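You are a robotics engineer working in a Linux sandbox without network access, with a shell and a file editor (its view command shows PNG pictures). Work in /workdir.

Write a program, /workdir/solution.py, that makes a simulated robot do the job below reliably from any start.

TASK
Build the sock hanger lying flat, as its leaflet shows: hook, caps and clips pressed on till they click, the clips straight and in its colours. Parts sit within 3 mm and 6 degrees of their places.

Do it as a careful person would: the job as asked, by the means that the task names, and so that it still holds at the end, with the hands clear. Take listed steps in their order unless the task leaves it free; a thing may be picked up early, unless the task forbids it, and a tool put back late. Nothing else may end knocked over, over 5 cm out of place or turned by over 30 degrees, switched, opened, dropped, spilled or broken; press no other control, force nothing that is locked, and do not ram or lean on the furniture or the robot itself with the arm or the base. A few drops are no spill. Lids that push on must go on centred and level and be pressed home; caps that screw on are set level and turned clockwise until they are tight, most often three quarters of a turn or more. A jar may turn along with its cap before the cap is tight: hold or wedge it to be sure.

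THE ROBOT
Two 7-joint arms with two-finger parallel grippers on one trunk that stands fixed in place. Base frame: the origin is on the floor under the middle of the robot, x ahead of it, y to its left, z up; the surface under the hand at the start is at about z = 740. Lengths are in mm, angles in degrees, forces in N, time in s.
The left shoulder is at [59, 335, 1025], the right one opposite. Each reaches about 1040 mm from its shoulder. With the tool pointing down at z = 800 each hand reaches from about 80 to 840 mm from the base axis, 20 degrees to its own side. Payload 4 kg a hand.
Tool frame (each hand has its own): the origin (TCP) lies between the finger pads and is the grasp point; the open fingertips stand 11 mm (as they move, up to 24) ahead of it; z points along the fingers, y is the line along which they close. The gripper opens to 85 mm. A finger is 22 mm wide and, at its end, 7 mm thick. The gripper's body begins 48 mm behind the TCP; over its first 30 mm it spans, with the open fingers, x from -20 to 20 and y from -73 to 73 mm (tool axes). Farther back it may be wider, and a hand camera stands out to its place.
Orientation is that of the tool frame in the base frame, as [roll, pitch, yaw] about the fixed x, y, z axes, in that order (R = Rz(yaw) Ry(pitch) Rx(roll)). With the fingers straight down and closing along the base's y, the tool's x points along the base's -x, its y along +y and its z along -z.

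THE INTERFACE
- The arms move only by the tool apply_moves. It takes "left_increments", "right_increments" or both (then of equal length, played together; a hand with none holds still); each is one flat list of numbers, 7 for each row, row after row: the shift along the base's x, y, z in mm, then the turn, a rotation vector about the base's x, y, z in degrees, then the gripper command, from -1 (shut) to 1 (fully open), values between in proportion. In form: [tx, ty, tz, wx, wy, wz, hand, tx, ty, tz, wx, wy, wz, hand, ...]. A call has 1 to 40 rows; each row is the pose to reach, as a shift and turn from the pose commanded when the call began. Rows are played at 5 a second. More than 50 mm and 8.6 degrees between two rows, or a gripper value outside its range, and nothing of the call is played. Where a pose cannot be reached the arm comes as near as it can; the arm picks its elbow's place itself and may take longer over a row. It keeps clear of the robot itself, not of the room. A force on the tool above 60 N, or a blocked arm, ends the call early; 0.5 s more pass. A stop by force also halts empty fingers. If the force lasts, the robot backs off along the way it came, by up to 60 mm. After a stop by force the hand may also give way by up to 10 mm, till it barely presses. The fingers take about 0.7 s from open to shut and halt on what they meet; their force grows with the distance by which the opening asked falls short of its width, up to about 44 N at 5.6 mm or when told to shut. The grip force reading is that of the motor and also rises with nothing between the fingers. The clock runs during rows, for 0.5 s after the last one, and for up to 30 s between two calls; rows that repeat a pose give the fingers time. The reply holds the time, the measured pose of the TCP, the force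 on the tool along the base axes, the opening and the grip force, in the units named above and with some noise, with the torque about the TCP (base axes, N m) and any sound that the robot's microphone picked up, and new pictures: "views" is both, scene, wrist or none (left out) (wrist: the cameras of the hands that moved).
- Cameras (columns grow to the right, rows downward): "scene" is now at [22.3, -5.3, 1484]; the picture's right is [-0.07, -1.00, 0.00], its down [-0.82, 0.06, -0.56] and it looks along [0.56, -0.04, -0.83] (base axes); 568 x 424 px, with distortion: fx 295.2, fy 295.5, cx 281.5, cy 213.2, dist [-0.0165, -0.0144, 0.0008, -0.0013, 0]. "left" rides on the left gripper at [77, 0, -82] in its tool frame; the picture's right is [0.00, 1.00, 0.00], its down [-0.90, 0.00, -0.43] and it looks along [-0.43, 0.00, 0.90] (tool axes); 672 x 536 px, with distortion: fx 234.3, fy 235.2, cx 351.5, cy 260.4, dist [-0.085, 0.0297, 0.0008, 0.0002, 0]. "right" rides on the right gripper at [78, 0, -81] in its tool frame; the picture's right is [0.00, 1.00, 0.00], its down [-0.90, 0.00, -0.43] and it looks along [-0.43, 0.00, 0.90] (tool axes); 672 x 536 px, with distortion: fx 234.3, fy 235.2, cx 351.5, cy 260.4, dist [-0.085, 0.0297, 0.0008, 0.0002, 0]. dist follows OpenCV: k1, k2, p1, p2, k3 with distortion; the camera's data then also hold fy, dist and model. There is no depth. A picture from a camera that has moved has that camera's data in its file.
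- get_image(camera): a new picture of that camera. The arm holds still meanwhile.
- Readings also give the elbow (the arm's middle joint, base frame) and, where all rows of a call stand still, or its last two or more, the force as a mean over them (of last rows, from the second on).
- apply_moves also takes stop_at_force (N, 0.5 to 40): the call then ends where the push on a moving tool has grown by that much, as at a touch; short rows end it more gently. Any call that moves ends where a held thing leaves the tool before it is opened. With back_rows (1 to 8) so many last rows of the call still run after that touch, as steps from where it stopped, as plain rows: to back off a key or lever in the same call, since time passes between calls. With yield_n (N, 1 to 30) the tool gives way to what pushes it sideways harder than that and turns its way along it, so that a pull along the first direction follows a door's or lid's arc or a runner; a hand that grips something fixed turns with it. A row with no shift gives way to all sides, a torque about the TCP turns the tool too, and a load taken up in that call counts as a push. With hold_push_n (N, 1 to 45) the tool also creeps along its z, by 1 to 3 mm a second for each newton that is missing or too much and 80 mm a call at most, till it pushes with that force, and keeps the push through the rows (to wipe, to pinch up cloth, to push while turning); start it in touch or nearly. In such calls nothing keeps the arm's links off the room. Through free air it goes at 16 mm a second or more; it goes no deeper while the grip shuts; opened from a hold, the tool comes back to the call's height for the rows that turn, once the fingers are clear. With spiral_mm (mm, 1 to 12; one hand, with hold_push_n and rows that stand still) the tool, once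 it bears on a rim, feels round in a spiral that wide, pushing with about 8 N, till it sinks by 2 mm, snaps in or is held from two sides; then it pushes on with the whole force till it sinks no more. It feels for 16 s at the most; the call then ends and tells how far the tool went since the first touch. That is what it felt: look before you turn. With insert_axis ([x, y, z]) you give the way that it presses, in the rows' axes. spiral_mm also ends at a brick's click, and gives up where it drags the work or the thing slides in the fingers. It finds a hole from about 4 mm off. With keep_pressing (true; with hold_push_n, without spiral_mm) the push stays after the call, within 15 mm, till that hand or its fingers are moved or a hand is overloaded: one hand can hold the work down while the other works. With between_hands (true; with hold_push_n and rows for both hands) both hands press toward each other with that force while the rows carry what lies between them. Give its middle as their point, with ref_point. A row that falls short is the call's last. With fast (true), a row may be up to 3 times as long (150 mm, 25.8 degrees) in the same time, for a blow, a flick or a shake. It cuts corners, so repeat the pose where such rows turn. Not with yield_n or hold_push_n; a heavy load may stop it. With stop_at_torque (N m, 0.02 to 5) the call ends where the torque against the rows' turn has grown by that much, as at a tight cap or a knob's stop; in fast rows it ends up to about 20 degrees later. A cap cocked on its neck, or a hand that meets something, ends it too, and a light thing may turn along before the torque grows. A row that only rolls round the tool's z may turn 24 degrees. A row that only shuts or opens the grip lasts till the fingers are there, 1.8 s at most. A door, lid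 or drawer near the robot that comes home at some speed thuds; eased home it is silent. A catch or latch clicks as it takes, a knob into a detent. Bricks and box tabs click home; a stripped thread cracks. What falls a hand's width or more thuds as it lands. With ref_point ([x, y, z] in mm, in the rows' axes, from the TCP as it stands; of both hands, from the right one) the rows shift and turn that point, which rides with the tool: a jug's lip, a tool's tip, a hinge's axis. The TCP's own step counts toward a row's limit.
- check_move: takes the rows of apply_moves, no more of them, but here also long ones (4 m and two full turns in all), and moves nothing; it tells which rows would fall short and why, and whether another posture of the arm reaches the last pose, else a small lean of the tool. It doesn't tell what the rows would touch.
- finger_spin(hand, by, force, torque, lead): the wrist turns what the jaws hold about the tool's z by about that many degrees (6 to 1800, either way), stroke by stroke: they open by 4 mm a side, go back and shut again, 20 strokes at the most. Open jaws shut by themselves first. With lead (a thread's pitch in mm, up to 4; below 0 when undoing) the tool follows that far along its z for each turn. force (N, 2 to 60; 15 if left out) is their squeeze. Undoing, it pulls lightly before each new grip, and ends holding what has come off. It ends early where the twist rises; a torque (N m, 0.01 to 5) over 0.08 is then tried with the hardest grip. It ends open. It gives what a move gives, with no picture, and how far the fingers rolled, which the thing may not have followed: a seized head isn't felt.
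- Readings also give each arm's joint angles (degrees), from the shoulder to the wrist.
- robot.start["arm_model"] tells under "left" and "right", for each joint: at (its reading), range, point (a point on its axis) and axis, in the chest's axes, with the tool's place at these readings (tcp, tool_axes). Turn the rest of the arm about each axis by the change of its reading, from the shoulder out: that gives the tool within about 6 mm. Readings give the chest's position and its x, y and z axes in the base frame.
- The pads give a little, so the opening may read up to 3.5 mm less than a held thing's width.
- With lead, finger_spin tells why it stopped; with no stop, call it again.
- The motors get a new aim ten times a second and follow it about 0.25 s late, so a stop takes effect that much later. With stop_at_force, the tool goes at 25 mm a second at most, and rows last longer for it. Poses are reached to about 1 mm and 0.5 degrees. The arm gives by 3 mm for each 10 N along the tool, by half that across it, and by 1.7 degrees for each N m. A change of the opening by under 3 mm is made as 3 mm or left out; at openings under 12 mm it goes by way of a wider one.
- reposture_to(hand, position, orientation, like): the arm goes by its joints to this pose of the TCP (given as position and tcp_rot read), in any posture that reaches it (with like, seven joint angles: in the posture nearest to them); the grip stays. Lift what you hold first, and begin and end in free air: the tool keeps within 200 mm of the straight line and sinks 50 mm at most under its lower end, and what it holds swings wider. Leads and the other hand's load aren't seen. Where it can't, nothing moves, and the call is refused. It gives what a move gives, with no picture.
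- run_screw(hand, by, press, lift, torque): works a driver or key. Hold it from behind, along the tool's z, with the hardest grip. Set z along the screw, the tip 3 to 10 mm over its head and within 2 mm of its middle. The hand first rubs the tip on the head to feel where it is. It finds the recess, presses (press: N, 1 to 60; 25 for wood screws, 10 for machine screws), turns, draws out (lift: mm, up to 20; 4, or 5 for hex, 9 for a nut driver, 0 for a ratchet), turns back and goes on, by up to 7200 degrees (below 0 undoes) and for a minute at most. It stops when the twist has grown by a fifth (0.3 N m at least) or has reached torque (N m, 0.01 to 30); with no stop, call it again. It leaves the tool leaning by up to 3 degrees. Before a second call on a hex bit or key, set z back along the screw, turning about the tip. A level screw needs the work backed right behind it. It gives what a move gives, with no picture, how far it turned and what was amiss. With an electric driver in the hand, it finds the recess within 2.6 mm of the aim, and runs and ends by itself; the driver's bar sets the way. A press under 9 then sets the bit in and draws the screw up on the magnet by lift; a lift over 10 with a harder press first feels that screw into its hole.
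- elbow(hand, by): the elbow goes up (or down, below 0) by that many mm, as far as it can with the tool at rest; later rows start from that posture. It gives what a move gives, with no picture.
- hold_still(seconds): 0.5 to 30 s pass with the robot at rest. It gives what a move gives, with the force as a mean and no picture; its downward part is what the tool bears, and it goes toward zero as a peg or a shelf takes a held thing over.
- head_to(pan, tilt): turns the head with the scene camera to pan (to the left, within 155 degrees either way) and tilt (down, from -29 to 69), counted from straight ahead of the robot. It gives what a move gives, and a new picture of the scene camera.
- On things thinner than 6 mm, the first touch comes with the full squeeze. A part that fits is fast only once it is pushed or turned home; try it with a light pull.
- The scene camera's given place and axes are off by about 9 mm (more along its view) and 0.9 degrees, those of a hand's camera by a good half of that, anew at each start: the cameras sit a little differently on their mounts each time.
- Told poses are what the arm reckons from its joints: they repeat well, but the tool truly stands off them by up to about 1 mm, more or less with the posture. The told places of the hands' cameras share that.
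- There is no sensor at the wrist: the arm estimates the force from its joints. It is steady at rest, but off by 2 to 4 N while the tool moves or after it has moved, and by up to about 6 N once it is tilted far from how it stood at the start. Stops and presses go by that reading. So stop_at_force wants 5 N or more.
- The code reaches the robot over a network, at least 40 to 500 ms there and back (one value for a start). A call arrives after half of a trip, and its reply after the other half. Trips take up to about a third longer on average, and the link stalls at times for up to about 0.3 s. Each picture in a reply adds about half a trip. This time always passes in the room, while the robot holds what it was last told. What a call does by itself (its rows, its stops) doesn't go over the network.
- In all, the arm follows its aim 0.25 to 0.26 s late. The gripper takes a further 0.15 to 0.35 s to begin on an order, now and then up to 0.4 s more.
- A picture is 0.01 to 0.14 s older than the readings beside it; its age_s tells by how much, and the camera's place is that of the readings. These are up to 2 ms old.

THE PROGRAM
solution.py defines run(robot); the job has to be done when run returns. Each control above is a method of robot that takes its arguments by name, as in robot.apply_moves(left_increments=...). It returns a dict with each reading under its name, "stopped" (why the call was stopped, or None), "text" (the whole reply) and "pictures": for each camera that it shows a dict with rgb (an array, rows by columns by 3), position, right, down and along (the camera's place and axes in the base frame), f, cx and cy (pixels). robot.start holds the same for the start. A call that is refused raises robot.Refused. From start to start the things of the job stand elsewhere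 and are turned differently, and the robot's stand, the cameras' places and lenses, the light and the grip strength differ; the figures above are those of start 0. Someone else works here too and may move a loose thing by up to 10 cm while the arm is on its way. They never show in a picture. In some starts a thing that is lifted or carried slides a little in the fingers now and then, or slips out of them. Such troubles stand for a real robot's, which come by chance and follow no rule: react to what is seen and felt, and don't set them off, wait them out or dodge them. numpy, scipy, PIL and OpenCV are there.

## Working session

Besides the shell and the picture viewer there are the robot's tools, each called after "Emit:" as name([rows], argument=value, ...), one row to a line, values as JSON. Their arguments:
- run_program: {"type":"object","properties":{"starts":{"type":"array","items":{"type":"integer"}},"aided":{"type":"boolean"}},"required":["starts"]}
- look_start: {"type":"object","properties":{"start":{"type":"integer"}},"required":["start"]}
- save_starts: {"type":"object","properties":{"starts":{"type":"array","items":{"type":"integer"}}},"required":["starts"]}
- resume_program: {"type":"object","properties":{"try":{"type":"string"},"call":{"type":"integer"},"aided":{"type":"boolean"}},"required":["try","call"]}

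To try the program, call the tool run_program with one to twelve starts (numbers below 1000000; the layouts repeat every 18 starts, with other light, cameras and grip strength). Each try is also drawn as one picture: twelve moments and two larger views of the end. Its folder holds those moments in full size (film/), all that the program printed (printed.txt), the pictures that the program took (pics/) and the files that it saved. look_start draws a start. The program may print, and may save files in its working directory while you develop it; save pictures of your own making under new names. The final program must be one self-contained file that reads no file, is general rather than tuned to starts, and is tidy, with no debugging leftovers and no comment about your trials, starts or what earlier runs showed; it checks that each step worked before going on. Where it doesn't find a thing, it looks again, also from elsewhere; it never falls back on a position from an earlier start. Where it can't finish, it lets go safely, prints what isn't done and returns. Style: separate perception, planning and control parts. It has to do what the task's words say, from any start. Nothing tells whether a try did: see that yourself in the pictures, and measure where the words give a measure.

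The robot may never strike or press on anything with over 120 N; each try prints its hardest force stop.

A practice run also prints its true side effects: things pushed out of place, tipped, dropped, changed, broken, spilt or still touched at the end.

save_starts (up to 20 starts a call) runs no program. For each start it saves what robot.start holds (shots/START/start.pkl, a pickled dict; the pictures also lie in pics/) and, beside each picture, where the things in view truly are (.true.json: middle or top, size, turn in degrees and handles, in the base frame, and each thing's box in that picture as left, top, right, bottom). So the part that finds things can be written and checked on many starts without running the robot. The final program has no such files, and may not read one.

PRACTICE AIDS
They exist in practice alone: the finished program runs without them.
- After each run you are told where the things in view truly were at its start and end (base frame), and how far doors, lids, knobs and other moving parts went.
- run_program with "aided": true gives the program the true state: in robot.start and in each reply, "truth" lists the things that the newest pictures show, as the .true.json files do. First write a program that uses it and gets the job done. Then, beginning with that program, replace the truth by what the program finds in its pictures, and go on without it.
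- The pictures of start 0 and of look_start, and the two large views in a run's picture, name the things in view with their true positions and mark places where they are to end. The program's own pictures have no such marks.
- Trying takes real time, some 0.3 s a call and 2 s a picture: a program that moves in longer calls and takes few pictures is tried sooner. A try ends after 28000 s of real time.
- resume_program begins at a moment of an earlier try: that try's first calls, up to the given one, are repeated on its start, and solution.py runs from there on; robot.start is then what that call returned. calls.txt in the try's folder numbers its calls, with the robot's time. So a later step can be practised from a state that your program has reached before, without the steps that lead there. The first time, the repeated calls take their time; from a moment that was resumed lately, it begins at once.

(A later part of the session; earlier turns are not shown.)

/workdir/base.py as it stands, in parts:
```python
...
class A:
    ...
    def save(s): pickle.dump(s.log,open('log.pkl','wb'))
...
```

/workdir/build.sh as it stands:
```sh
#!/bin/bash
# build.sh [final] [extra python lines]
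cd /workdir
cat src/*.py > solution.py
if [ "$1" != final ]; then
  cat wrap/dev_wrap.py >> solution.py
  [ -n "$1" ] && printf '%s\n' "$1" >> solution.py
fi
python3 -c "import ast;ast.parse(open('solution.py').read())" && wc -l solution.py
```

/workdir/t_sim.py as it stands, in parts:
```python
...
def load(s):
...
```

```bash
cd /workdir && cat src/30_scene.py src/40_kinematics.py
```

```text
# ======================================================================================
# Perception: what is known of the scene
# ======================================================================================

class Scene:
    """Where the board, the leaflet, the loose parts and the growing hanger are."""

    def __init__(self, board, rim, frame):
        self.board, self.rim, self.leaflet = board, rim, None
        self.frame, self.bar = Part('frame', 'white', frame), None
        self.loose, self.steps = [self.frame], []
        self.fresh = []  # the loose parts that the last picture showed closely
        self.passed_on = None  # the part that was laid down last

    @property
    def level(self):
        return self.board[2, 3]

    @property
    def slots(self):
        return [slot for step in self.steps for slot in step]

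    def missing(self, kind):
        return [slot for slot in self.slots if slot.kind == kind and not slot.filled]

    def lacks(self, kind, colour=None):
        return not self.steps or any(colour in (None, slot.colour) for slot in self.missing(kind))

    def next_slots(self):
        """The empty slots of the first step that isn't finished."""
        return next((empty for step in self.steps if (empty := [slot for slot in step if not slot.filled])), [])

    @property
    def linked(self):
        return len(self.missing('link')) < len(END_PINS)

    def slot_of(self, kind):
        return next(slot for slot in self.slots if slot.kind == kind)

    def rail(self, kind):
        return {'frame': self.frame, 'bar': self.bar}.get(kind)

    @property
    def rails(self):
        """The frame and the bar, once they have been put in their places."""
        return [self.rail(slot.kind) for slot in self.slots if slot.kind in FACES and slot.filled]

    def place(self, slot):
        return (self.board if slot.base == 'board' else self.rail(slot.base).pose) @ slot.seat

    def offset(self, rail):
        """How the frame or the bar lies in the axes of its place."""
        return inverse(self.place(self.slot_of(rail.kind))) @ rail.pose

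    def askew(self, slot):
        """By how much a mounted part has swung about its pin. A link shows it by where the bar is."""
        if slot.kind != 'link' or not slot.filled:
            return slot.askew
        x, y, _ = apply(inverse(self.frame.pose) @ self.bar.pose, [0, slot.seat[1, 3], 0])
        return np.degrees(np.arctan2(slot.seat[1, 3] - y, -x))

    def swung(self, slot):
        """The pose in which a slot's part really lies."""
        pin = [RAIL_SPACING / 2 if slot.kind == 'link' else 0, 0, 0]
        return self.place(slot) @ turned_about(np.eye(4), pin, self.askew(slot) * UP)

    def built(self):
        return [self.rail(slot.kind) or Part(slot.kind, slot.colour, self.swung(slot), slot=slot)
                for slot in self.slots if slot.filled]

    def planned(self, site=None):
        """The parts of the finished hanger: where it is being built, or with its frame at another site."""
        poses, parts = {'board': self.board}, []
        if site is None and self.slot_of('frame').filled:
            site = self.frame.pose
        for slot in self.slots:
            poses[slot.kind] = site if slot.kind == 'frame' and site is not None else poses[slot.base] @ slot.seat
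            parts.append(Part(slot.kind, slot.colour, poses[slot.kind]))
        return parts

    def relief(self, parts):
        return Relief(self.board, self.rim, parts)

    def others(self, part):
        return self.built() + [other for other in self.loose if other is not part]

    def obstacles(self, part, more=()):
        """The relief among which a part is handled; what sits on the frame goes along with that."""
        riders = [] if part is self.frame else self.built()
        return self.relief([*riders, *more, *(other for other in self.loose if other is not part)])

    def fill(self, slot, part):
        slot.filled = True
        if slot.kind == 'bar':
            self.bar = part
        if part in self.loose:
            self.loose.remove(part)

    def loosen(self, rail):
        """Counts the frame or the bar among the loose parts again."""
        self.slot_of(rail.kind).filled, self.bar = False, None if rail is self.bar else self.bar
        self.loose.append(rail)

    def take(self, part):
        self.loose.remove(part)
        self.fresh = []
        part.handled, part.misses, part.slot = part.handled + 1, 0, None

    def observe(self, view, focus, radius, held=None):
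        """Brings the loose parts around a point up to date."""
        def wanted(points):
            return np.linalg.norm((points - focus)[..., :2], axis=-1) < radius

        known = self.built() + ([held] if held else [])
        relief, found = self.relief(self.built()), []
        hidden = grown(view.mask(LEAFLET_STAND, self.leaflet), 6)
        for kind, colour in [('clip', colour) for colour in CLIP_COLOURS] + [('bar', 'teal')]:
            if self.lacks(kind, colour):
                alike = [part for part in known if part.colour == colour]
                found += find_by_colour(view, relief, colour, wanted, hidden | view.silhouette(alike))
        outside = [part for part in self.loose if not wanted(part.middle)]
        hidden |= view.silhouette([*known, *found, *outside, self.frame])
        for kind, find in (('link', find_links), ('cap', find_caps)):
            if self.lacks(kind):
                found += find(view, relief, wanted, hidden)
                hidden |= view.silhouette(found)
        self.merge(view, focus, [part for part in found if view.share(part) > 0.8])

    def merge(self, view, focus, found):
        self.fresh = []
        for old in [part for part in self.loose if part is not self.frame]:
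            near = [new for new in found if new.name == old.name and np.linalg.norm(new.middle - old.middle) < 30]
            close = np.linalg.norm((old.middle - focus)[:2]) < 50
            if near:
                new = min(near, key=lambda new: np.linalg.norm(new.middle - old.middle))
                found.remove(new)
                laid_on_side = old.kind == 'cap' and old.handled and old.rest == new.rest == 1
                if laid_on_side and abs(wrap(new.yaw - old.yaw)) > 90:  # its two ends look alike from the side
                    new.pose = turned_about(new.pose, new.middle, 180 * UP)
                old.pose, old.rest, old.score = new.pose, new.rest, new.score
                self.fresh += [old] * bool(close)
            elif close and view.share(old) > 0.8:
                self.loose.remove(old)
        self.loose += found

    def track(self, view, rail, held=None):
        """Follows the frame or the bar as it shifts a little. Returns how well it was seen."""
        load = view.silhouette([held] if held else [], 3)
        hidden = load | view.silhouette([part for part in self.others(rail) if part is not rail], 3)
        targets = [(view, FACES[rail.kind], FACE_COLOURS[rail.kind], hidden)]
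        linked = [slot.seat[1, 3] for slot in self.slots if slot.kind == 'link' and slot.filled]
        for slot in self.slots:
            if slot.kind == 'cap' and slot.base == rail.kind and slot.seat[1, 3] in linked:
                shape, colour = (SHAPES['cap'], 'black') if slot.filled else (BARE_PIN, rail.colour)
                targets.append((view, [apply(slot.seat, solid) for solid in shape], colour, load))
        below = apply(inverse(rail.pose), place_of(view.pose))[1]
        pose, found = fit(targets, rail.pose, rail.pose @ shift(0, below), [3, 3, 1, 0, 0, 1.5], [8, 5, 3, 2, 2])
        if found > 0.5:
            rail.pose = at_height(pose, self.level)
            self.draw_along(self.bar if rail is self.frame else self.frame)
        return found

    def draw_along(self, rail):
        """Keeps the frame or the bar as far from the other as the links do."""
        if not self.lacks('link'):
            stretch = distance(self.frame.pose, self.bar.pose) - RAIL_SPACING
            rail.pose = rail.pose @ shift((stretch - np.clip(stretch, -2, 2)) * (1 if rail is self.bar else -1))

    def work_lies_still(self, view, held=None):
        """Whether the frame and the bar lie about where they did, as far as a view shows them."""
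        return all([self.track(view, rail, held) > 0.7 for rail in self.rails if view.share(rail) > 0.3])

    def seat_error(self, view, slot):
        """How a mounted part lies in the axes of its place, or None if it isn't seen there."""
        place, swivels = self.place(slot), slot.kind in ('hook', 'clip')
        spread, best, error = [1.5, 1.5, 0, 0, 0, 0 if slot.kind == 'cap' else 6], 0.4, None
        for angle in sorted(range(-63, 64, 9), key=abs) if swivels else (0,):
            start = self.swung(slot) @ turn(z=angle)
            pose, found = fit([(view, SHAPES[slot.kind], slot.colour, None)], start, start, spread, [8, 5, 3, 2, 2])
            if found > best and (angle == 0 or distance(pose, place) < 3):
                best, error = found + 0.05, inverse(place) @ pose
            if best > 0.7:
                break
        if swivels and error is not None:
            slot.askew = heading(error)
        return error

    def lies_on_pins(self, view, slot, error):
        """Whether a link lies in its place, with the bar's pin standing up through its eye."""
        if error is None or np.hypot(*error[:2, 3]) > 3.5 or abs(heading(error)) > 4:
            return False
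        pin = apply(self.place(slot) @ error, [[[-RAIL_SPACING / 2, 0, z] for z in range(7, 13)]])
        return sample(view.matte('teal'), view.pixels(pin)).mean() > 0.5

    def locate_work(self, view):
        """Finds the frame and the bar anew in a view from high up. Returns whether they were found."""
        if self.track(view, self.frame) < 0.7:
            pose = find_rail([view], self.board, 'frame', 'white')
            if pose is None:
                return False
            self.frame.pose = pose
        if self.bar and self.track(view, self.bar) < 0.7:
            if not self.linked:
                self.loosen(self.bar)
            else:
                pose = find_rail([view], self.board, 'bar', 'teal', heading(self.frame.pose) + np.arange(-30, 31, 2))
                self.bar.pose = self.bar.pose if pose is None else pose
        return all(self.track(view, rail) > 0.6 for rail in (self.frame, self.bar) if rail)


# ======================================================================================
# Planning: the arm's reach and the room
# ======================================================================================

CAMERA_IN_TOOL = np.array([77.0, 0.0, -82.0])
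WRIST_IN_TOOL = np.array([0.0, 0.0, -310.0])
HAND_BALLS = np.array([  # x, y, z in the tool frame and radius
    [0, 0, 5, 22], [0, 30, -20, 22], [0, -30, -20, 22], [0, 52, -60, 23], [0, -52, -60, 23],
    [0, 0, -90, 42], [77, 0, -92, 34], [0, 0, -150, 48], [0, 0, -230, 48], [0, 0, -310, 55]], float)
ELBOW_RADIUS, TRUNK_RADIUS = 80.0, 80.0
JOINT_MARGIN = np.array([75.0, 6.0, 75.0, 3.0, 8.0, 4.0, 8.0])  # the wide ones keep the shoulder from flipping over
JOINT_SPARE = np.array([4.0] * 6 + [12.0])  # left over in plans, whatever the way by which the arm comes
LEAST_SHOULDER_BEND, LEAST_ELBOW_BEND, LEAST_WRIST_BEND = 10.0, 18.0, 14.0
EASY_WRIST_TURN = 125.0
JOINT_STIFFNESS = np.array([930.0] * 4 + [415.0] * 3)  # N m per radian
GIVE_ALONG, GIVE_ACROSS, GIVE_AROUND = 0.32, 0.06, 1.2  # of the hand itself: mm per N, and degrees per N m
ROW_SHIFT, ROW_TURN = 45.0, 8.0


class Kinematics:
    """One arm's joints, and how they move when the tool is led along a path."""

    def __init__(self, start, side):
        model, chest = start['arm_model'][side], np.array(start['chest position'])
        self.zero = np.array(model['at'], float)
        self.points = np.array(model['point']) + chest
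        self.axes = np.array(model['axis']) / np.linalg.norm(model['axis'], axis=1)[:, None]
        self.cross = np.array([np.cross(np.eye(3), axis) for axis in self.axes])
        self.tool = shift(*(np.array(model['tcp']) + chest))
        self.tool[:3, :3] = Rotation.from_matrix(np.array(model['tool_axes']).T).as_matrix()
        limits = np.array(model['range'])
        self.low, self.high = limits[:, 0] + JOINT_MARGIN, limits[:, 1] - JOINT_MARGIN
        self.low[3], self.low[5] = LEAST_ELBOW_BEND, LEAST_WRIST_BEND
        self.shoulder = self.points[1]

    def forward(self, joints):
        """The tool's pose, a point on each joint's axis, and the Jacobian (m and rad)."""
        angles = np.radians(joints - self.zero)[:, None, None]
        turns = np.eye(3) + np.sin(angles) * self.cross + (1 - np.cos(angles)) * self.cross @ self.cross
        pose, points, axes = np.eye(4), np.empty((7, 3)), np.empty((7, 3))
        for i, (point, rotation) in enumerate(zip(self.points, turns)):
            points[i], axes[i] = pose[:3, :3] @ point + pose[:3, 3], pose[:3, :3] @ self.axes[i]
            pose[:3, :3] = pose[:3, :3] @ rotation
            pose[:3, 3] = points[i] - pose[:3, :3] @ point
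        pose = pose @ self.tool
        return pose, points, np.vstack([np.cross(axes, pose[:3, 3] - points).T / 1000, axes.T])

    def follow(self, joints, goal):
        """The joints after the least motion that brings the tool to a near pose, or None."""
        for _ in range(8):
            pose, _, jacobian = self.forward(joints)
            twist = goal[:3, :3] @ pose[:3, :3].T
            error = np.r_[(goal[:3, 3] - pose[:3, 3]) / 1000, (twist - twist.T)[[2, 0, 1], [1, 2, 0]] / 2]
            if np.abs(error).max() < 1e-3:
                return joints
            step = np.linalg.solve(jacobian @ jacobian.T + 1e-5 * np.eye(6), error)
            joints = joints + np.degrees(jacobian.T @ step)
        return None

    def give(self, joints, lever):
        """The shift and turn that have to be asked of the tool for each newton of push down at a lever."""
        pose, _, jacobian = self.forward(joints)
        torque, along = np.cross(lever / 1000, -UP), -pose[2, 2] * pose[:3, 2]
        motion = jacobian @ (jacobian.T @ np.r_[-UP, torque] / JOINT_STIFFNESS)
        return (motion[:3] * 1000 + GIVE_ALONG * along - GIVE_ACROSS * (UP + along),
                np.degrees(motion[3:]) + GIVE_AROUND * torque)

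    def swivel(self, joints):
        """How far the elbow has swung to the left of its highest place."""
        points = self.forward(joints)[1]
        reach = points[5] - points[1]
        left = np.cross(UP, reach)
        top = np.cross(reach, left)
        elbow = points[3] - points[1]
        return np.degrees(np.arctan2(elbow @ left / np.linalg.norm(left), elbow @ top / np.linalg.norm(top)))

    def with_swivel(self, joints, swivel):
        """The joints that hold the tool still while the elbow swings to this angle, or None."""
        pose = self.forward(joints)[0]
        for _ in range(30):
            now = self.swivel(joints)
            if abs(swivel - now) < 1:
                return joints
            idle = np.linalg.svd(self.forward(joints)[2])[2][-1]
            step = (swivel - now) / (self.swivel(joints + idle) - now)
            joints = self.follow(joints + idle * np.clip(step, -10, 10), pose)
            if joints is None:
                break
        return None

    def path(self, joints, start, goal, row_shift=ROW_SHIFT):
        """Evenly spaced poses to the goal, turning the way round that the wrist allows."""
        yaws = [heading(pose @ DOWN) for pose in (start, goal)]
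        tilts = [rotation_vector(turn(z=-yaw) @ pose @ DOWN) for yaw, pose in zip(yaws, (start, goal))]
        reaches = [apply(pose, WRIST_IN_TOOL) - self.shoulder for pose in (start, goal)]
        swing = wrap(np.degrees(np.arctan2(reaches[1][1], reaches[1][0]) - np.arctan2(reaches[0][1], reaches[0][0])))
        sense = -np.sign(self.axes[6] @ self.tool[:3, 2])
        spin = wrap(yaws[1] - yaws[0])
        if abs(spin) > 20:
            spin = min((spin - 360, spin, spin + 360), key=lambda s: abs(joints[6] + sense * (s - swing)))
        travel = goal[:3, 3] - start[:3, 3]
        count = int(np.ceil(max(1, np.linalg.norm(travel) / row_shift,
                                (abs(spin) + np.linalg.norm(tilts[1] - tilts[0])) / ROW_TURN)))
        return [shift(*(start[:3, 3] + s * travel)) @ turn(z=yaws[0] + s * spin)
                @ turn(*(tilts[0] + s * (tilts[1] - tilts[0]))) @ DOWN for s in np.arange(1, count + 1) / count]

    def rehearse(self, joints, goals, room, spare=False):
        """The joints after passing through the goals, or None if a limit or the room is in the way."""
        pose = self.forward(joints)[0]
        low = np.minimum(self.low + spare * JOINT_SPARE, joints - 2)
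        high = np.maximum(self.high - spare * JOINT_SPARE, joints + 2)
        least = min(4.0 * spare, self.clearance(joints, room) - 2)
        for goal in goals:
            for pose in self.path(joints, pose, goal):
                joints = self.follow(joints, pose)
                if joints is None or np.any(joints < low) or np.any(joints > high):
                    return None
                if self.clearance(joints, room) < least:
                    return None
        return joints

    def clearance(self, joints, room):
        pose, points, _ = self.forward(joints)
        balls = np.vstack([np.c_[apply(pose, HAND_BALLS[:, :3]), HAND_BALLS[:, 3]],
                           np.c_[[(points[3] + points[5]) / 2, points[3]], [ELBOW_RADIUS] * 2],
                           np.c_[apply(pose, room.load), np.zeros(len(room.load))]])
        return room.clearance(balls[:, :3], balls[:, 3])


@dataclass
class Room:
    """What an arm has to keep clear of: the walls at the table's sides, the trunk, the other hand and the leaflet."""
    middle: float = 0.0
    half_width: float = 500.0
    leaflet: np.ndarray = None  # the middle of its lower edge; x points to its back, y along the edge
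    leaflet_width: float = TABLE_WIDTH
    other_hand: np.ndarray = None
    load: np.ndarray = field(default_factory=lambda: np.zeros((0, 3)))  # points of a held part, in the tool frame

    def clearance(self, centres, radii):
        gaps = self.half_width - np.abs(centres[:, 1] - self.middle)
        gaps = np.minimum(gaps, np.hypot(*centres[:, :2].T) - TRUNK_RADIUS)
        if self.other_hand is not None:
            apart = centres - self.other_hand
            gaps = np.minimum(gaps, np.linalg.norm(np.c_[apart[:, :2], np.minimum(apart[:, 2], 0)], axis=1) - 110)
        if self.leaflet is not None:
            x, y, z = apply(inverse(self.leaflet), centres).T
            lean = np.radians(LEAFLET_LEAN)
            outside = np.array([z * np.sin(lean) - x * np.cos(lean), np.abs(y) - self.leaflet_width / 2,
                                z - LEAFLET_HEIGHT * np.cos(lean)])
            gaps = np.minimum(gaps, np.linalg.norm(np.maximum(outside, 0), axis=0))
        return float((gaps - radii).min() - 6)


class Reach:
    """Finds the ways by which one arm gets to poses."""
    SWING_HEIGHT = 880.0  # the elbow is swung only with the hand this high
    LONGEST, EASY = 718.0, (460.0, 650.0)  # distances from the shoulder to the wrist

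    def __init__(self, kinematics, side):
        self.kinematics, self.outward = kinematics, 1 if side == 'left' else -1
        self.room, self.known = Room(), {}
        self.neutral = shift(500, 260 * self.outward, self.SWING_HEIGHT) @ tool_axes(0, 0)
        joints = kinematics.zero
        for pose in kinematics.path(joints, kinematics.tool, self.neutral):
            joints = kinematics.with_swivel(kinematics.follow(joints, pose), 0)
        self.postures = [kinematics.with_swivel(joints, swivel) for swivel in (0, 15, -15)]

    @property
    def parking(self):
        """Where the hand waits while the other works."""
        aside = min(400, self.outward * self.room.middle + self.room.half_width - 140)
        return shift(250, self.outward * aside, 1000) @ tool_axes(0, 0)

    def set_room(self, **changes):
        self.room, self.known = replace(self.room, **changes), {}

    def stretch(self, wrists):
        return np.linalg.norm(wrists - self.kinematics.shoulder, axis=-1)

    def strain(self, wrists):
        """How far wrist places lie outside the easy range."""
        stretch = self.stretch(wrists)
        return np.maximum(0, np.maximum(self.EASY[0] - stretch, stretch - self.EASY[1]))

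    def allows(self, pose, rise=50.0):
        """Whether the hand can come down to a pose from above."""
        if self.stretch(apply(pose, WRIST_IN_TOOL)) > self.LONGEST:
            return False
        key = (*np.round(pose[:3, 3] / 3), *np.round(pose[:3, :3] * 40).ravel(), rise)
            way = [shift(z=rise) @ pose, pose]
            ends = (self.kinematics.rehearse(joints, way, self.room, spare=True) for joints in self.postures)
            self.known[key] = any(end is not None for end in ends)

    def route(self, joints, goals, then, load):
        """Legs to the goals, from which the arm can then go on, or None.

        A leg is a list of poses, and the joints to which the elbow is swung before it or None.
        """
        kinematics, room = self.kinematics, replace(self.room, load=load)

        def onward(joints, legs, swivels):
            for swivel in swivels:
                start = joints if swivel is None else kinematics.with_swivel(joints, swivel)
                if start is None or kinematics.clearance(start, room) < min(0, kinematics.clearance(joints, room)):
                    continue
                end = kinematics.rehearse(start, legs[0] + (then if len(legs) == 1 else []), room)
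                if end is None or swivel is None and len(legs) == 1 and abs(kinematics.swivel(end)) > 30:
                    continue
                swings = (0, 15, -15, 30, -30) if end[1] > LEAST_SHOULDER_BEND else ()
                rest = onward(end, legs[1:], (None, *swings)) if len(legs) > 1 else []
                if rest is not None:
                    return [(None if swivel is None else start, legs[0])] + rest
            return None

        pose = kinematics.forward(np.r_[joints[:6], np.clip(joints[6], -EASY_WRIST_TURN, EASY_WRIST_TURN)])[0]
        high = at_height(pose, max(pose[2, 3], self.SWING_HEIGHT))
        for legs in ([goals], [[high], goals], [[self.neutral], goals], [[high], [self.neutral], goals]):
            route = onward(joints, legs, [None])
            if route:
                return route
        return None

    def viewpoints(self, point, gap, yaw, pitch, roll=0.0, ray=-27.0):
        """Poses from which the camera sees a point from that far, along a ray that many degrees off the fingers."""
        outward = np.r_[(point - self.kinematics.shoulder)[:2], 0]
        for lean in (0, 10, -10, 20, -20, 30):
            axes = turn(*np.cross(outward, UP) * lean / np.linalg.norm(outward)) @ tool_axes(yaw, pitch, roll)
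            sight = CAMERA_IN_TOOL + gap * np.array([np.sin(np.radians(ray)), 0, np.cos(np.radians(ray))])
            yield shift(*(point - apply(axes, sight))) @ axes
```

```bash
cd /workdir && awk 'length>120' src/*.py; ./build.sh final && python3 -m pyflakes solution.py 2>&1 | head; grep -n -i -E "open\(|pickle|start [0-9]|trial|debug|truth|imwrite" solution.py; cp solution.py final_v1.py
```

```text
2734 solution.py
python3.13: No module named pyflakes
```

Emit:
run_program(starts=[82,83,84,85,86,87])

```text
start 82: the program ran to its end; ended at 950 s after 565 calls; force stops 0; side effects: none; picture: runs/051_start82/film.png
truly, at the start (base frame, mm): white hanger frame middle [665.0, 35.0, 760.0], turned -90.0 degrees; teal hanger bar middle [479.0, 35.0, 760.0], turned -90.0 degrees; grey hanger link middle [773.0, 480.0, 754.0], turned -71.0 degrees; grey hanger link middle [758.0, -413.0, 753.0], turned 75.0 degrees; teal hanger hook middle [834.0, -217.0, 747.0], turned -142.0 degrees; black press cap middle [745.0, 304.0, 755.0], turned -25.0 degrees; black press cap middle [825.0, 202.0, 746.0], turned -53.0 degrees; black press cap middle [800.0, -19.0, 746.0], turned 57.0 degrees; black press cap middle [717.0, -206.0, 755.0], turned 111.0 degrees; red hanger clip middle [602.0, 216.0, 756.0], turned 8.0 degrees; yellow hanger clip middle [456.0, -301.0, 756.0], turned -46.0 degrees; blue hanger clip middle [545.0, 297.0, 756.0], turned 18.0 degrees; blue hanger clip middle [563.0, -81.0, 756.0], turned -41.0 degrees; yellow hanger clip middle [505.0, -409.0, 756.0], turned -152.0 degrees; red hanger clip middle [600.0, 416.0, 756.0], turned 1.0 degrees; blue hanger clip middle [482.0, -218.0, 756.0], turned -98.0 degrees
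truly, at the end (base frame, mm): white hanger frame middle [673.0, 29.0, 760.0], turned -90.0 degrees; teal hanger bar middle [556.0, 29.0, 761.0], turned -90.0 degrees; grey hanger link middle [600.0, 179.0, 766.0], turned -90.0 degrees; grey hanger link middle [599.0, -121.0, 766.0], turned 89.0 degrees; teal hanger hook middle [731.0, 29.0, 756.0], turned -89.0 degrees; black press cap middle [551.0, 179.0, 770.0], turned -24.0 degrees; black press cap middle [551.0, -121.0, 770.0], turned -52.0 degrees; black press cap middle [648.0, 179.0, 770.0], turned 87.0 degrees; black press cap middle [647.0, -121.0, 770.0], turned 110.0 degrees; red hanger clip middle [614.0, 144.0, 756.0], turned -90.0 degrees; yellow hanger clip middle [614.0, 98.0, 756.0], turned -90.0 degrees; blue hanger clip middle [614.0, 6.0, 756.0], turned -90.0 degrees; blue hanger clip middle [614.0, 52.0, 756.0], turned -90.0 degrees; yellow hanger clip middle [517.0, 6.0, 756.0], turned -90.0 degrees; red hanger clip middle [613.0, -86.0, 756.0], turned -90.0 degrees; blue hanger clip middle [517.0, -85.0, 756.0], turned -91.0 degrees
The sock hanger is built.

start 83: the program ran to its end; ended at 971 s after 550 calls; force stops 0; side effects: none; picture: runs/051_start83/film.png
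truly, at the start (base frame, mm): white hanger frame middle [615.0, -65.0, 760.0], turned -90.0 degrees; teal hanger bar middle [429.0, -65.0, 760.0], turned -90.0 degrees; grey hanger link middle [635.0, 223.0, 755.0], turned -27.0 degrees; grey hanger link middle [685.0, -491.0, 755.0], turned -12.0 degrees; teal hanger hook middle [705.0, -319.0, 756.0], turned -120.0 degrees; black press cap middle [683.0, 106.0, 755.0], turned 109.0 degrees; black press cap middle [713.0, 223.0, 755.0], turned -40.0 degrees; black press cap middle [751.0, -68.0, 746.0], turned 177.0 degrees; black press cap middle [754.0, -442.0, 746.0], turned -154.0 degrees; red hanger clip middle [431.0, 300.0, 756.0], turned 110.0 degrees; yellow hanger clip middle [585.0, -297.0, 756.0], turned 163.0 degrees; blue hanger clip middle [515.0, 127.0, 756.0], turned 73.0 degrees; blue hanger clip middle [566.0, -370.0, 756.0], turned -77.0 degrees; yellow hanger clip middle [579.0, -490.0, 756.0], turned 164.0 degrees; red hanger clip middle [388.0, 385.0, 753.0], turned -122.0 degrees; blue hanger clip middle [441.0, -270.0, 756.0], turned -102.0 degrees
truly, at the end (base frame, mm): white hanger frame middle [630.0, -63.0, 760.0], turned -90.0 degrees; teal hanger bar middle [513.0, -63.0, 761.0], turned -89.0 degrees; grey hanger link middle [556.0, 87.0, 766.0], turned -90.0 degrees; grey hanger link middle [558.0, -213.0, 766.0], turned -90.0 degrees; teal hanger hook middle [688.0, -62.0, 756.0], turned -89.0 degrees; black press cap middle [604.0, 87.0, 770.0], turned 109.0 degrees; black press cap middle [507.0, 87.0, 770.0], turned -40.0 degrees; black press cap middle [606.0, -213.0, 770.0], turned 177.0 degrees; black press cap middle [510.0, -213.0, 770.0], turned -154.0 degrees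; red hanger clip middle [571.0, -178.0, 756.0], turned -90.0 degrees; yellow hanger clip middle [571.0, -131.0, 756.0], turned -91.0 degrees; blue hanger clip middle [571.0, -40.0, 756.0], turned -90.0 degrees; blue hanger clip middle [476.0, -178.0, 756.0], turned -90.0 degrees; yellow hanger clip middle [475.0, -86.0, 756.0], turned -89.0 degrees; red hanger clip middle [474.0, 6.0, 756.0], turned -89.0 degrees; blue hanger clip middle [571.0, -86.0, 756.0], turned -90.0 degrees
The sock hanger is built.

start 84: the program ran to its end; ended at 1018 s after 597 calls; force stops 0; side effects: none; picture: runs/051_start84/film.png
truly, at the start (base frame, mm): white hanger frame middle [665.0, -15.0, 760.0], turned -90.0 degrees; teal hanger bar middle [479.0, -15.0, 760.0], turned -90.0 degrees; grey hanger link middle [769.0, 138.0, 755.0], turned 118.0 degrees; grey hanger link middle [702.0, -443.0, 755.0], turned -155.0 degrees; teal hanger hook middle [772.0, -129.0, 756.0], turned 95.0 degrees; black press cap middle [901.0, 228.0, 746.0], turned 83.0 degrees; black press cap middle [662.0, 182.0, 755.0], turned 168.0 degrees; black press cap middle [706.0, -335.0, 755.0], turned -87.0 degrees; black press cap middle [809.0, -333.0, 746.0], turned -88.0 degrees; red hanger clip middle [423.0, 158.0, 749.0], turned -89.0 degrees; yellow hanger clip middle [449.0, -236.0, 756.0], turned 128.0 degrees; blue hanger clip middle [605.0, 77.0, 756.0], turned -5.0 degrees; blue hanger clip middle [573.0, -74.0, 756.0], turned -167.0 degrees; yellow hanger clip middle [515.0, -332.0, 756.0], turned -67.0 degrees; red hanger clip middle [573.0, 349.0, 756.0], turned 79.0 degrees; blue hanger clip middle [508.0, -432.0, 756.0], turned -60.0 degrees
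truly, at the end (base frame, mm): white hanger frame middle [675.0, -14.0, 760.0], turned -90.0 degrees; teal hanger bar middle [559.0, -13.0, 761.0], turned -90.0 degrees; grey hanger link middle [603.0, 136.0, 766.0], turned 90.0 degrees; grey hanger link middle [601.0, -164.0, 766.0], turned -91.0 degrees; teal hanger hook middle [733.0, -15.0, 756.0], turned -91.0 degrees; black press cap middle [649.0, -164.0, 770.0], turned 82.0 degrees; black press cap middle [651.0, 136.0, 770.0], turned 168.0 degrees; black press cap middle [553.0, -163.0, 770.0], turned -88.0 degrees; black press cap middle [555.0, 137.0, 770.0], turned -88.0 degrees; red hanger clip middle [520.0, -82.0, 756.0], turned -90.0 degrees; yellow hanger clip middle [616.0, 55.0, 756.0], turned -90.0 degrees; blue hanger clip middle [616.0, -37.0, 756.0], turned -91.0 degrees; blue hanger clip middle [616.0, 9.0, 756.0], turned -91.0 degrees; yellow hanger clip middle [520.0, -35.0, 756.0], turned -91.0 degrees; red hanger clip middle [617.0, 100.0, 756.0], turned -90.0 degrees; blue hanger clip middle [520.0, -127.0, 756.0], turned -91.0 degrees
Trouble: the fingers met something at the yellow clip
The sock hanger is built.

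start 85: the program ran to its end; ended at 896 s after 527 calls; force stops 0; side effects: none; picture: runs/051_start85/film.png
truly, at the start (base frame, mm): white hanger frame middle [613.0, -75.0, 760.0], turned -80.0 degrees; teal hanger bar middle [473.0, -71.0, 760.0], turned -72.0 degrees; grey hanger link middle [750.0, 2.0, 755.0], turned -154.0 degrees; grey hanger link middle [719.0, -542.0, 755.0], turned -25.0 degrees; teal hanger hook middle [703.0, -345.0, 756.0], turned -125.0 degrees; black press cap middle [700.0, 303.0, 755.0], turned 64.0 degrees; black press cap middle [808.0, 291.0, 746.0], turned -160.0 degrees; black press cap middle [716.0, -162.0, 755.0], turned -173.0 degrees; black press cap middle [714.0, -217.0, 755.0], turned 8.0 degrees; red hanger clip middle [479.0, 201.0, 756.0], turned -120.0 degrees; yellow hanger clip middle [458.0, -392.0, 756.0], turned -121.0 degrees; blue hanger clip middle [648.0, 142.0, 756.0], turned 72.0 degrees; blue hanger clip middle [580.0, -420.0, 756.0], turned -90.0 degrees; yellow hanger clip middle [548.0, -541.0, 756.0], turned -69.0 degrees; red hanger clip middle [581.0, 204.0, 756.0], turned 100.0 degrees; blue hanger clip middle [541.0, -313.0, 756.0], turned -41.0 degrees
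truly, at the end (base frame, mm): white hanger frame middle [677.0, -114.0, 760.0], turned -89.0 degrees; teal hanger bar middle [559.0, -117.0, 761.0], turned -89.0 degrees; grey hanger link middle [600.0, 34.0, 766.0], turned -88.0 degrees; grey hanger link middle [606.0, -265.0, 766.0], turned -89.0 degrees; teal hanger hook middle [735.0, -113.0, 756.0], turned -89.0 degrees; black press cap middle [648.0, 35.0, 770.0], turned 65.0 degrees; black press cap middle [552.0, 33.0, 770.0], turned -160.0 degrees; black press cap middle [557.0, -267.0, 770.0], turned -170.0 degrees; black press cap middle [654.0, -265.0, 770.0], turned 10.0 degrees; red hanger clip middle [520.0, -49.0, 756.0], turned -89.0 degrees; yellow hanger clip middle [619.0, -184.0, 756.0], turned -89.0 degrees; blue hanger clip middle [519.0, -3.0, 756.0], turned -89.0 degrees; blue hanger clip middle [617.0, -92.0, 756.0], turned -89.0 degrees; yellow hanger clip middle [521.0, -140.0, 756.0], turned -89.0 degrees; red hanger clip middle [615.0, 0.0, 756.0], turned -89.0 degrees; blue hanger clip middle [618.0, -138.0, 756.0], turned -89.0 degrees
The sock hanger is built.

start 86: the program ran to its end; ended at 687 s after 366 calls; force stops 0; side effects: none; picture: runs/051_start86/film.png
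truly, at the start (base frame, mm): white hanger frame middle [715.0, -13.0, 760.0], turned -89.0 degrees; teal hanger bar middle [471.0, 79.0, 757.0], turned 84.0 degrees; grey hanger link middle [770.0, 229.0, 755.0], turned 69.0 degrees; grey hanger link middle [781.0, -423.0, 755.0], turned 123.0 degrees; teal hanger hook middle [736.0, -238.0, 756.0], turned -116.0 degrees; black press cap middle [717.0, 420.0, 755.0], turned -44.0 degrees; black press cap middle [752.0, 372.0, 755.0], turned 122.0 degrees; black press cap middle [819.0, -334.0, 755.0], turned 95.0 degrees; black press cap middle [903.0, -295.0, 746.0], turned 21.0 degrees; red hanger clip middle [549.0, 228.0, 756.0], turned 179.0 degrees; yellow hanger clip middle [518.0, -206.0, 756.0], turned -31.0 degrees; blue hanger clip middle [648.0, 124.0, 756.0], turned -9.0 degrees; blue hanger clip middle [625.0, -209.0, 756.0], turned -50.0 degrees; yellow hanger clip middle [503.0, -460.0, 755.0], turned 35.0 degrees; red hanger clip middle [515.0, 379.0, 756.0], turned 140.0 degrees; blue hanger clip middle [602.0, -119.0, 756.0], turned -135.0 degrees
truly, at the end (base frame, mm): white hanger frame middle [728.0, -7.0, 760.0], turned -89.0 degrees; teal hanger bar middle [471.0, 79.0, 757.0], turned 84.0 degrees; grey hanger link middle [770.0, 229.0, 755.0], turned 69.0 degrees; grey hanger link middle [781.0, -423.0, 755.0], turned 123.0 degrees; teal hanger hook middle [786.0, -9.0, 757.0], turned -94.0 degrees; black press cap middle [717.0, 420.0, 755.0], turned -44.0 degrees; black press cap middle [752.0, 372.0, 755.0], turned 122.0 degrees; black press cap middle [819.0, -334.0, 755.0], turned 95.0 degrees; black press cap middle [903.0, -295.0, 746.0], turned 21.0 degrees; red hanger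 clip middle [549.0, 228.0, 756.0], turned 179.0 degrees; yellow hanger clip middle [518.0, -206.0, 756.0], turned -31.0 degrees; blue hanger clip middle [708.0, -314.0, 756.0], turned -89.0 degrees; blue hanger clip middle [599.0, -219.0, 756.0], turned -89.0 degrees; yellow hanger clip middle [503.0, -461.0, 755.0], turned 35.0 degrees; red hanger clip middle [515.0, 379.0, 756.0], turned 140.0 degrees; blue hanger clip middle [661.0, -374.0, 756.0], turned -89.0 degrees
Trouble: the hook didn't click
Trouble: the fingers missed the teal hook
Trouble: the fingers missed the teal hook
Trouble: the fingers missed the teal hook
Trouble: the fingers missed the teal hook
Trouble: the fingers missed the teal hook
Trouble: the fingers missed the teal hook
Trouble: the fingers missed the teal hook
Trouble: the fingers missed the teal hook
Trouble: the fingers missed the teal hook
Trouble: the fingers missed the teal hook
Trouble: the fingers missed the teal hook
Trouble: the fingers missed the teal hook
Trouble: the fingers missed the teal hook
Trouble: the fingers missed the teal hook
Trouble: the fingers missed the teal hook
Trouble: the fingers missed the teal hook
Trouble: the fingers missed the teal hook
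Trouble: the fingers missed the teal hook
Trouble: the fingers missed the teal hook
Trouble: the fingers missed the teal hook
Trouble: the fingers missed the teal hook
Trouble: the fingers missed the teal hook
Trouble: the fingers missed the teal hook
Trouble: the fingers missed the teal hook
Trouble: the fingers missed the teal hook
Stopped: too much went wrong
Not done: the hook, the bar, the left link, the right link, the frame's left cap, the frame's right cap, the bar's left cap, the bar's right cap, the frame's clip 1, the frame's clip 2, the frame's clip 3, the frame's clip 4, the frame's clip 5, the frame's clip 6, the bar's clip 1, the bar's clip 2, the bar's clip 3, the bar's clip 4, the bar's clip 5, the bar's clip 6

start 87: the program ran to its end; ended at 1093 s after 583 calls; force stops 0; side effects: none; picture: runs/051_start87/film.png
truly, at the start (base frame, mm): white hanger frame middle [548.0, -13.0, 760.0], turned -86.0 degrees; teal hanger bar middle [420.0, -38.0, 760.0], turned -90.0 degrees; grey hanger link middle [749.0, 365.0, 752.0], turned 64.0 degrees; grey hanger link middle [669.0, -450.0, 755.0], turned -151.0 degrees; teal hanger hook middle [663.0, -277.0, 756.0], turned -134.0 degrees; black press cap middle [666.0, -9.0, 755.0], turned 121.0 degrees; black press cap middle [716.0, 171.0, 755.0], turned 76.0 degrees; black press cap middle [715.0, -74.0, 755.0], turned -86.0 degrees; black press cap middle [753.0, -103.0, 746.0], turned 145.0 degrees; red hanger clip middle [529.0, 401.0, 756.0], turned 11.0 degrees; yellow hanger clip middle [405.0, -336.0, 756.0], turned 84.0 degrees; blue hanger clip middle [423.0, 166.0, 756.0], turned -107.0 degrees; blue hanger clip middle [520.0, -343.0, 756.0], turned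 -90.0 degrees; yellow hanger clip middle [413.0, -455.0, 756.0], turned 72.0 degrees; red hanger clip middle [569.0, 196.0, 756.0], turned 112.0 degrees; blue hanger clip middle [467.0, -260.0, 756.0], turned -60.0 degrees
truly, at the end (base frame, mm): white hanger frame middle [616.0, -38.0, 760.0], turned -90.0 degrees; teal hanger bar middle [499.0, -39.0, 761.0], turned -90.0 degrees; grey hanger link middle [543.0, 112.0, 766.0], turned -90.0 degrees; grey hanger link middle [542.0, -188.0, 766.0], turned -90.0 degrees; teal hanger hook middle [674.0, -39.0, 756.0], turned -91.0 degrees; black press cap middle [590.0, -188.0, 770.0], turned 149.0 degrees; black press cap middle [591.0, 112.0, 770.0], turned 76.0 degrees; black press cap middle [494.0, -189.0, 770.0], turned -40.0 degrees; black press cap middle [495.0, 111.0, 770.0], turned 144.0 degrees; red hanger clip middle [557.0, -153.0, 756.0], turned -90.0 degrees; yellow hanger clip middle [461.0, -15.0, 756.0], turned -90.0 degrees; blue hanger clip middle [461.0, 77.0, 756.0], turned -90.0 degrees; blue hanger clip middle [557.0, -15.0, 756.0], turned -90.0 degrees; yellow hanger clip middle [557.0, -107.0, 756.0], turned -90.0 degrees; red hanger clip middle [557.0, 77.0, 756.0], turned -90.0 degrees; blue hanger clip middle [557.0, -61.0, 756.0], turned -90.0 degrees
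Trouble: the red clip has slipped out of the fingers
The sock hanger is built.
```

View /workdir/runs/051_start86/film.png

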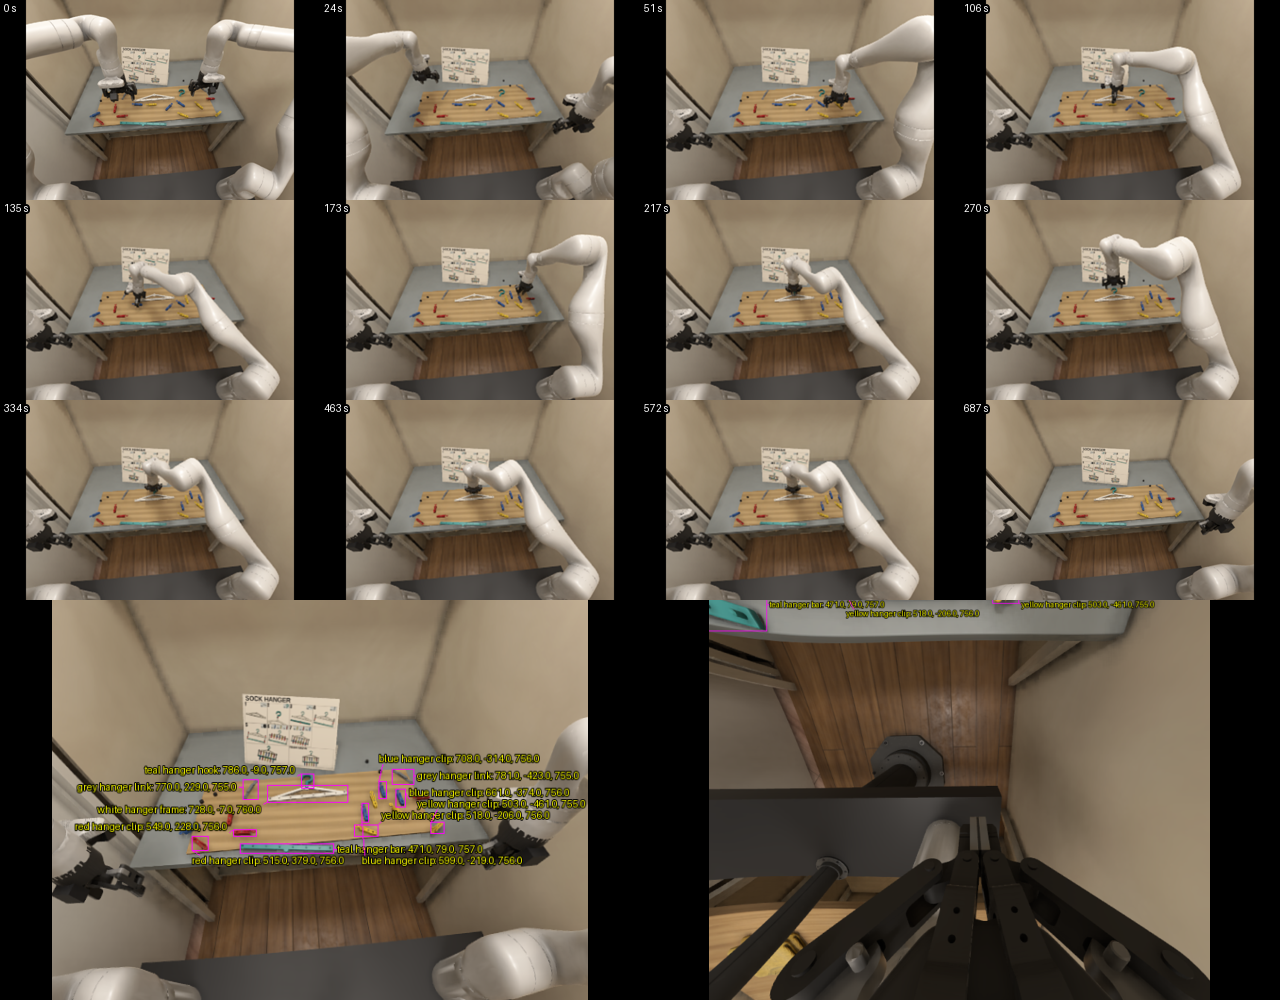

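```bash
cd /workdir && ls runs/051_start86 && grep -n "hold_push" runs/051_start86/calls.txt | cut -c1-300; head -c 1500 runs/051_start86/calls.txt; ls runs/051_start86/pics | grep png | tr '\n' ' '
```

```text
calls.txt
film
film.png
pics
printed.txt
solution.py
1 5.3 s apply_moves
2 6.9 s apply_moves
3 7.1 s get_image
4 12.4 s apply_moves
5 14.0 s apply_moves
6 14.2 s get_image
7 16.8 s apply_moves
8 18.6 s apply_moves
9 18.8 s get_image
10 20.5 s apply_moves
11 20.8 s get_image
12 22.1 s apply_moves
13 24.3 s reposture_to
14 27.3 s apply_moves
15 27.5 s get_image
16 32.8 s apply_moves
17 33.0 s get_image
18 36.1 s apply_moves
19 36.4 s get_image
20 38.4 s apply_moves
21 38.7 s get_image
22 40.6 s apply_moves
23 40.8 s get_image
24 45.0 s apply_moves
25 47.9 s apply_moves
26 50.7 s reposture_to
27 52.2 s apply_moves
28 52.5 s get_image
29 54.4 s apply_moves
30 54.6 s get_image
31 57.7 s apply_moves
32 58.0 s get_image
33 63.2 s apply_moves
34 63.5 s get_image
35 66.5 s apply_moves
36 66.8 s get_image
37 68.7 s apply_moves
38 69.0 s get_image
39 70.8 s apply_moves
40 71.1 s get_image
41 73.6 s apply_moves
42 73.9 s get_image
43 78.0 s apply_moves
44 78.2 s get_image
45 99.1 s apply_moves
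46 99.4 s get_image
47 105.8 s apply_moves
48 106.0 s get_image
49 109.2 s apply_moves
50 111.6 s apply_moves
51 113.6 s apply_moves
52 115.6 s apply_moves
53 118.7 s apply_moves
54 119.0 s get_image
55 121.0 s apply_moves
56 123.2 s apply_moves
57 124.5 s apply_moves
58 126.5 s apply_moves
59 129.9 s apply_moves
60 130.2 s get_image
61 133.0 s apply_moves
62 135.3 s apply_moves
63 136.9 s apply_moves
64 138.9 s apply_moves
65 142.1 s apply_moves
66 142.4 s get_image
67 144.4 s apply_moves
68 146.8 s apply_moves
69 148.2 s apply_moves
70 150.1 s appl000_left.png 000_right.png 000_scene.png 004_right.png 008_left.png 012_left.png 014_left.png 019_left.png 022_left.png 024_left.png 027_left.png 029_left.png 036_right.png 038_right.png 041_right.png 044_right.png 046_right.png 049_right.png 051_right.png 053_right.png 056_right.png 059_right.png 062_right.png 070_right.png 077_right.png 084_right.png 092_right.png 099_right.png 106_right.png 113_right.png 120_right.png 127_right.png 136_right.png 144_right.png 146_right.png 149_right.png 155_right.png 158_right.png 160_right.png 166_right.png 169_right.png 171_right.png 178_right.png 180_right.png 182_right.png 189_right.png 191_right.png 193_right.png 200_right.png 202_right.png 204_right.png 211_right.png 213_right.png 215_right.png 222_right.png 224_right.png 226_right.png 233_right.png 235_right.png 237_right.png 244_right.png 246_right.png 248_right.png 254_right.png 257_right.png 259_right.png 265_right.png 267_right.png 270_right.png 276_right.png 278_right.png 280_right.png 287_right.png 289_right.png 291_right.png 297_right.png 300_right.png 302_right.png 308_right.png 310_right.png 312_right.png 319_right.png 321_right.png 323_right.png 329_right.png 332_right.png 334_right.png 340_right.png 342_right.png 344_right.png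 351_right.png 353_right.png 355_right.png 361_right.png 363_right.png 365_right.png 372_right.png 374_right.png 376_right.png 382_right.png 384_right.png 386_right.png 393_right.png 395_right.png 397_right.png 403_right.png 405_right.png 408_right.png 
```

```bash
cd /workdir && sed -n 84,135p runs/051_start86/calls.txt | tr '\n' ';'; python3 - <<'E'
from PIL import Image
import json
ns=[113,120,127,136,144,149]
im=Image.new('RGB',(672*3,536*2))
for i,n in enumerate(ns):
    im.paste(Image.open(f'runs/051_start86/pics/{n:03d}_right.png'),(672*(i%3),536*(i//3)))
    j=json.load(open(f'runs/051_start86/pics/{n:03d}_right.json')); print(n,j.get('position'),j.get('along'))
im.save('/tmp/m.png')
E
```

```text
84 175.7 s get_image;85 179.3 s apply_moves;86 181.4 s apply_moves;87 183.5 s apply_moves;88 185.5 s apply_moves;89 187.4 s apply_moves;90 187.7 s get_image;91 189.8 s apply_moves;92 191.9 s apply_moves;93 193.3 s apply_moves;94 195.2 s apply_moves;95 197.1 s apply_moves;96 197.3 s get_image;97 200.7 s apply_moves;98 203.1 s apply_moves;99 204.6 s apply_moves;100 206.6 s apply_moves;101 209.2 s apply_moves;102 209.4 s get_image;103 211.2 s apply_moves;104 212.4 s apply_moves;105 215.0 s apply_moves;106 216.6 s apply_moves;107 218.5 s apply_moves;108 219.9 s apply_moves;109 221.6 s apply_moves;110 221.9 s get_image;111 224.1 s apply_moves;112 225.5 s apply_moves;113 228.9 s apply_moves;114 231.7 s apply_moves;115 233.1 s apply_moves;116 234.8 s apply_moves;117 235.1 s get_image;118 238.8 s apply_moves;119 239.1 s get_image;120 242.3 s apply_moves;121 242.6 s get_image;122 245.7 s apply_moves;123 247.9 s apply_moves;124 249.6 s apply_moves;125 250.7 s apply_moves;126 252.6 s apply_moves;127 252.9 s get_image;128 256.6 s apply_moves;129 256.8 s get_image;130 259.9 s apply_moves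;131 260.1 s get_image;132 263.3 s apply_moves;133 265.5 s apply_moves;134 267.0 s apply_moves;135 268.0 s apply_moves;113 [669.8, -216.9, 908.5] [-0.2996, -0.0055, -0.9541]
120 [786.9, -262.2, 932.5] [-0.2088, 0.0973, -0.9731]
127 [733.7, -12.0, 898.1] [-0.2334, -0.0024, -0.9724]
136 [790.8, -11.9, 917.9] [-0.0926, 0.0038, -0.9957]
144 [688.6, -13.5, 1033.0] [-0.2656, 0.0016, -0.9641]
149 [800.8, -28.4, 940.8] [-0.0763, 0.0789, -0.9939]
```

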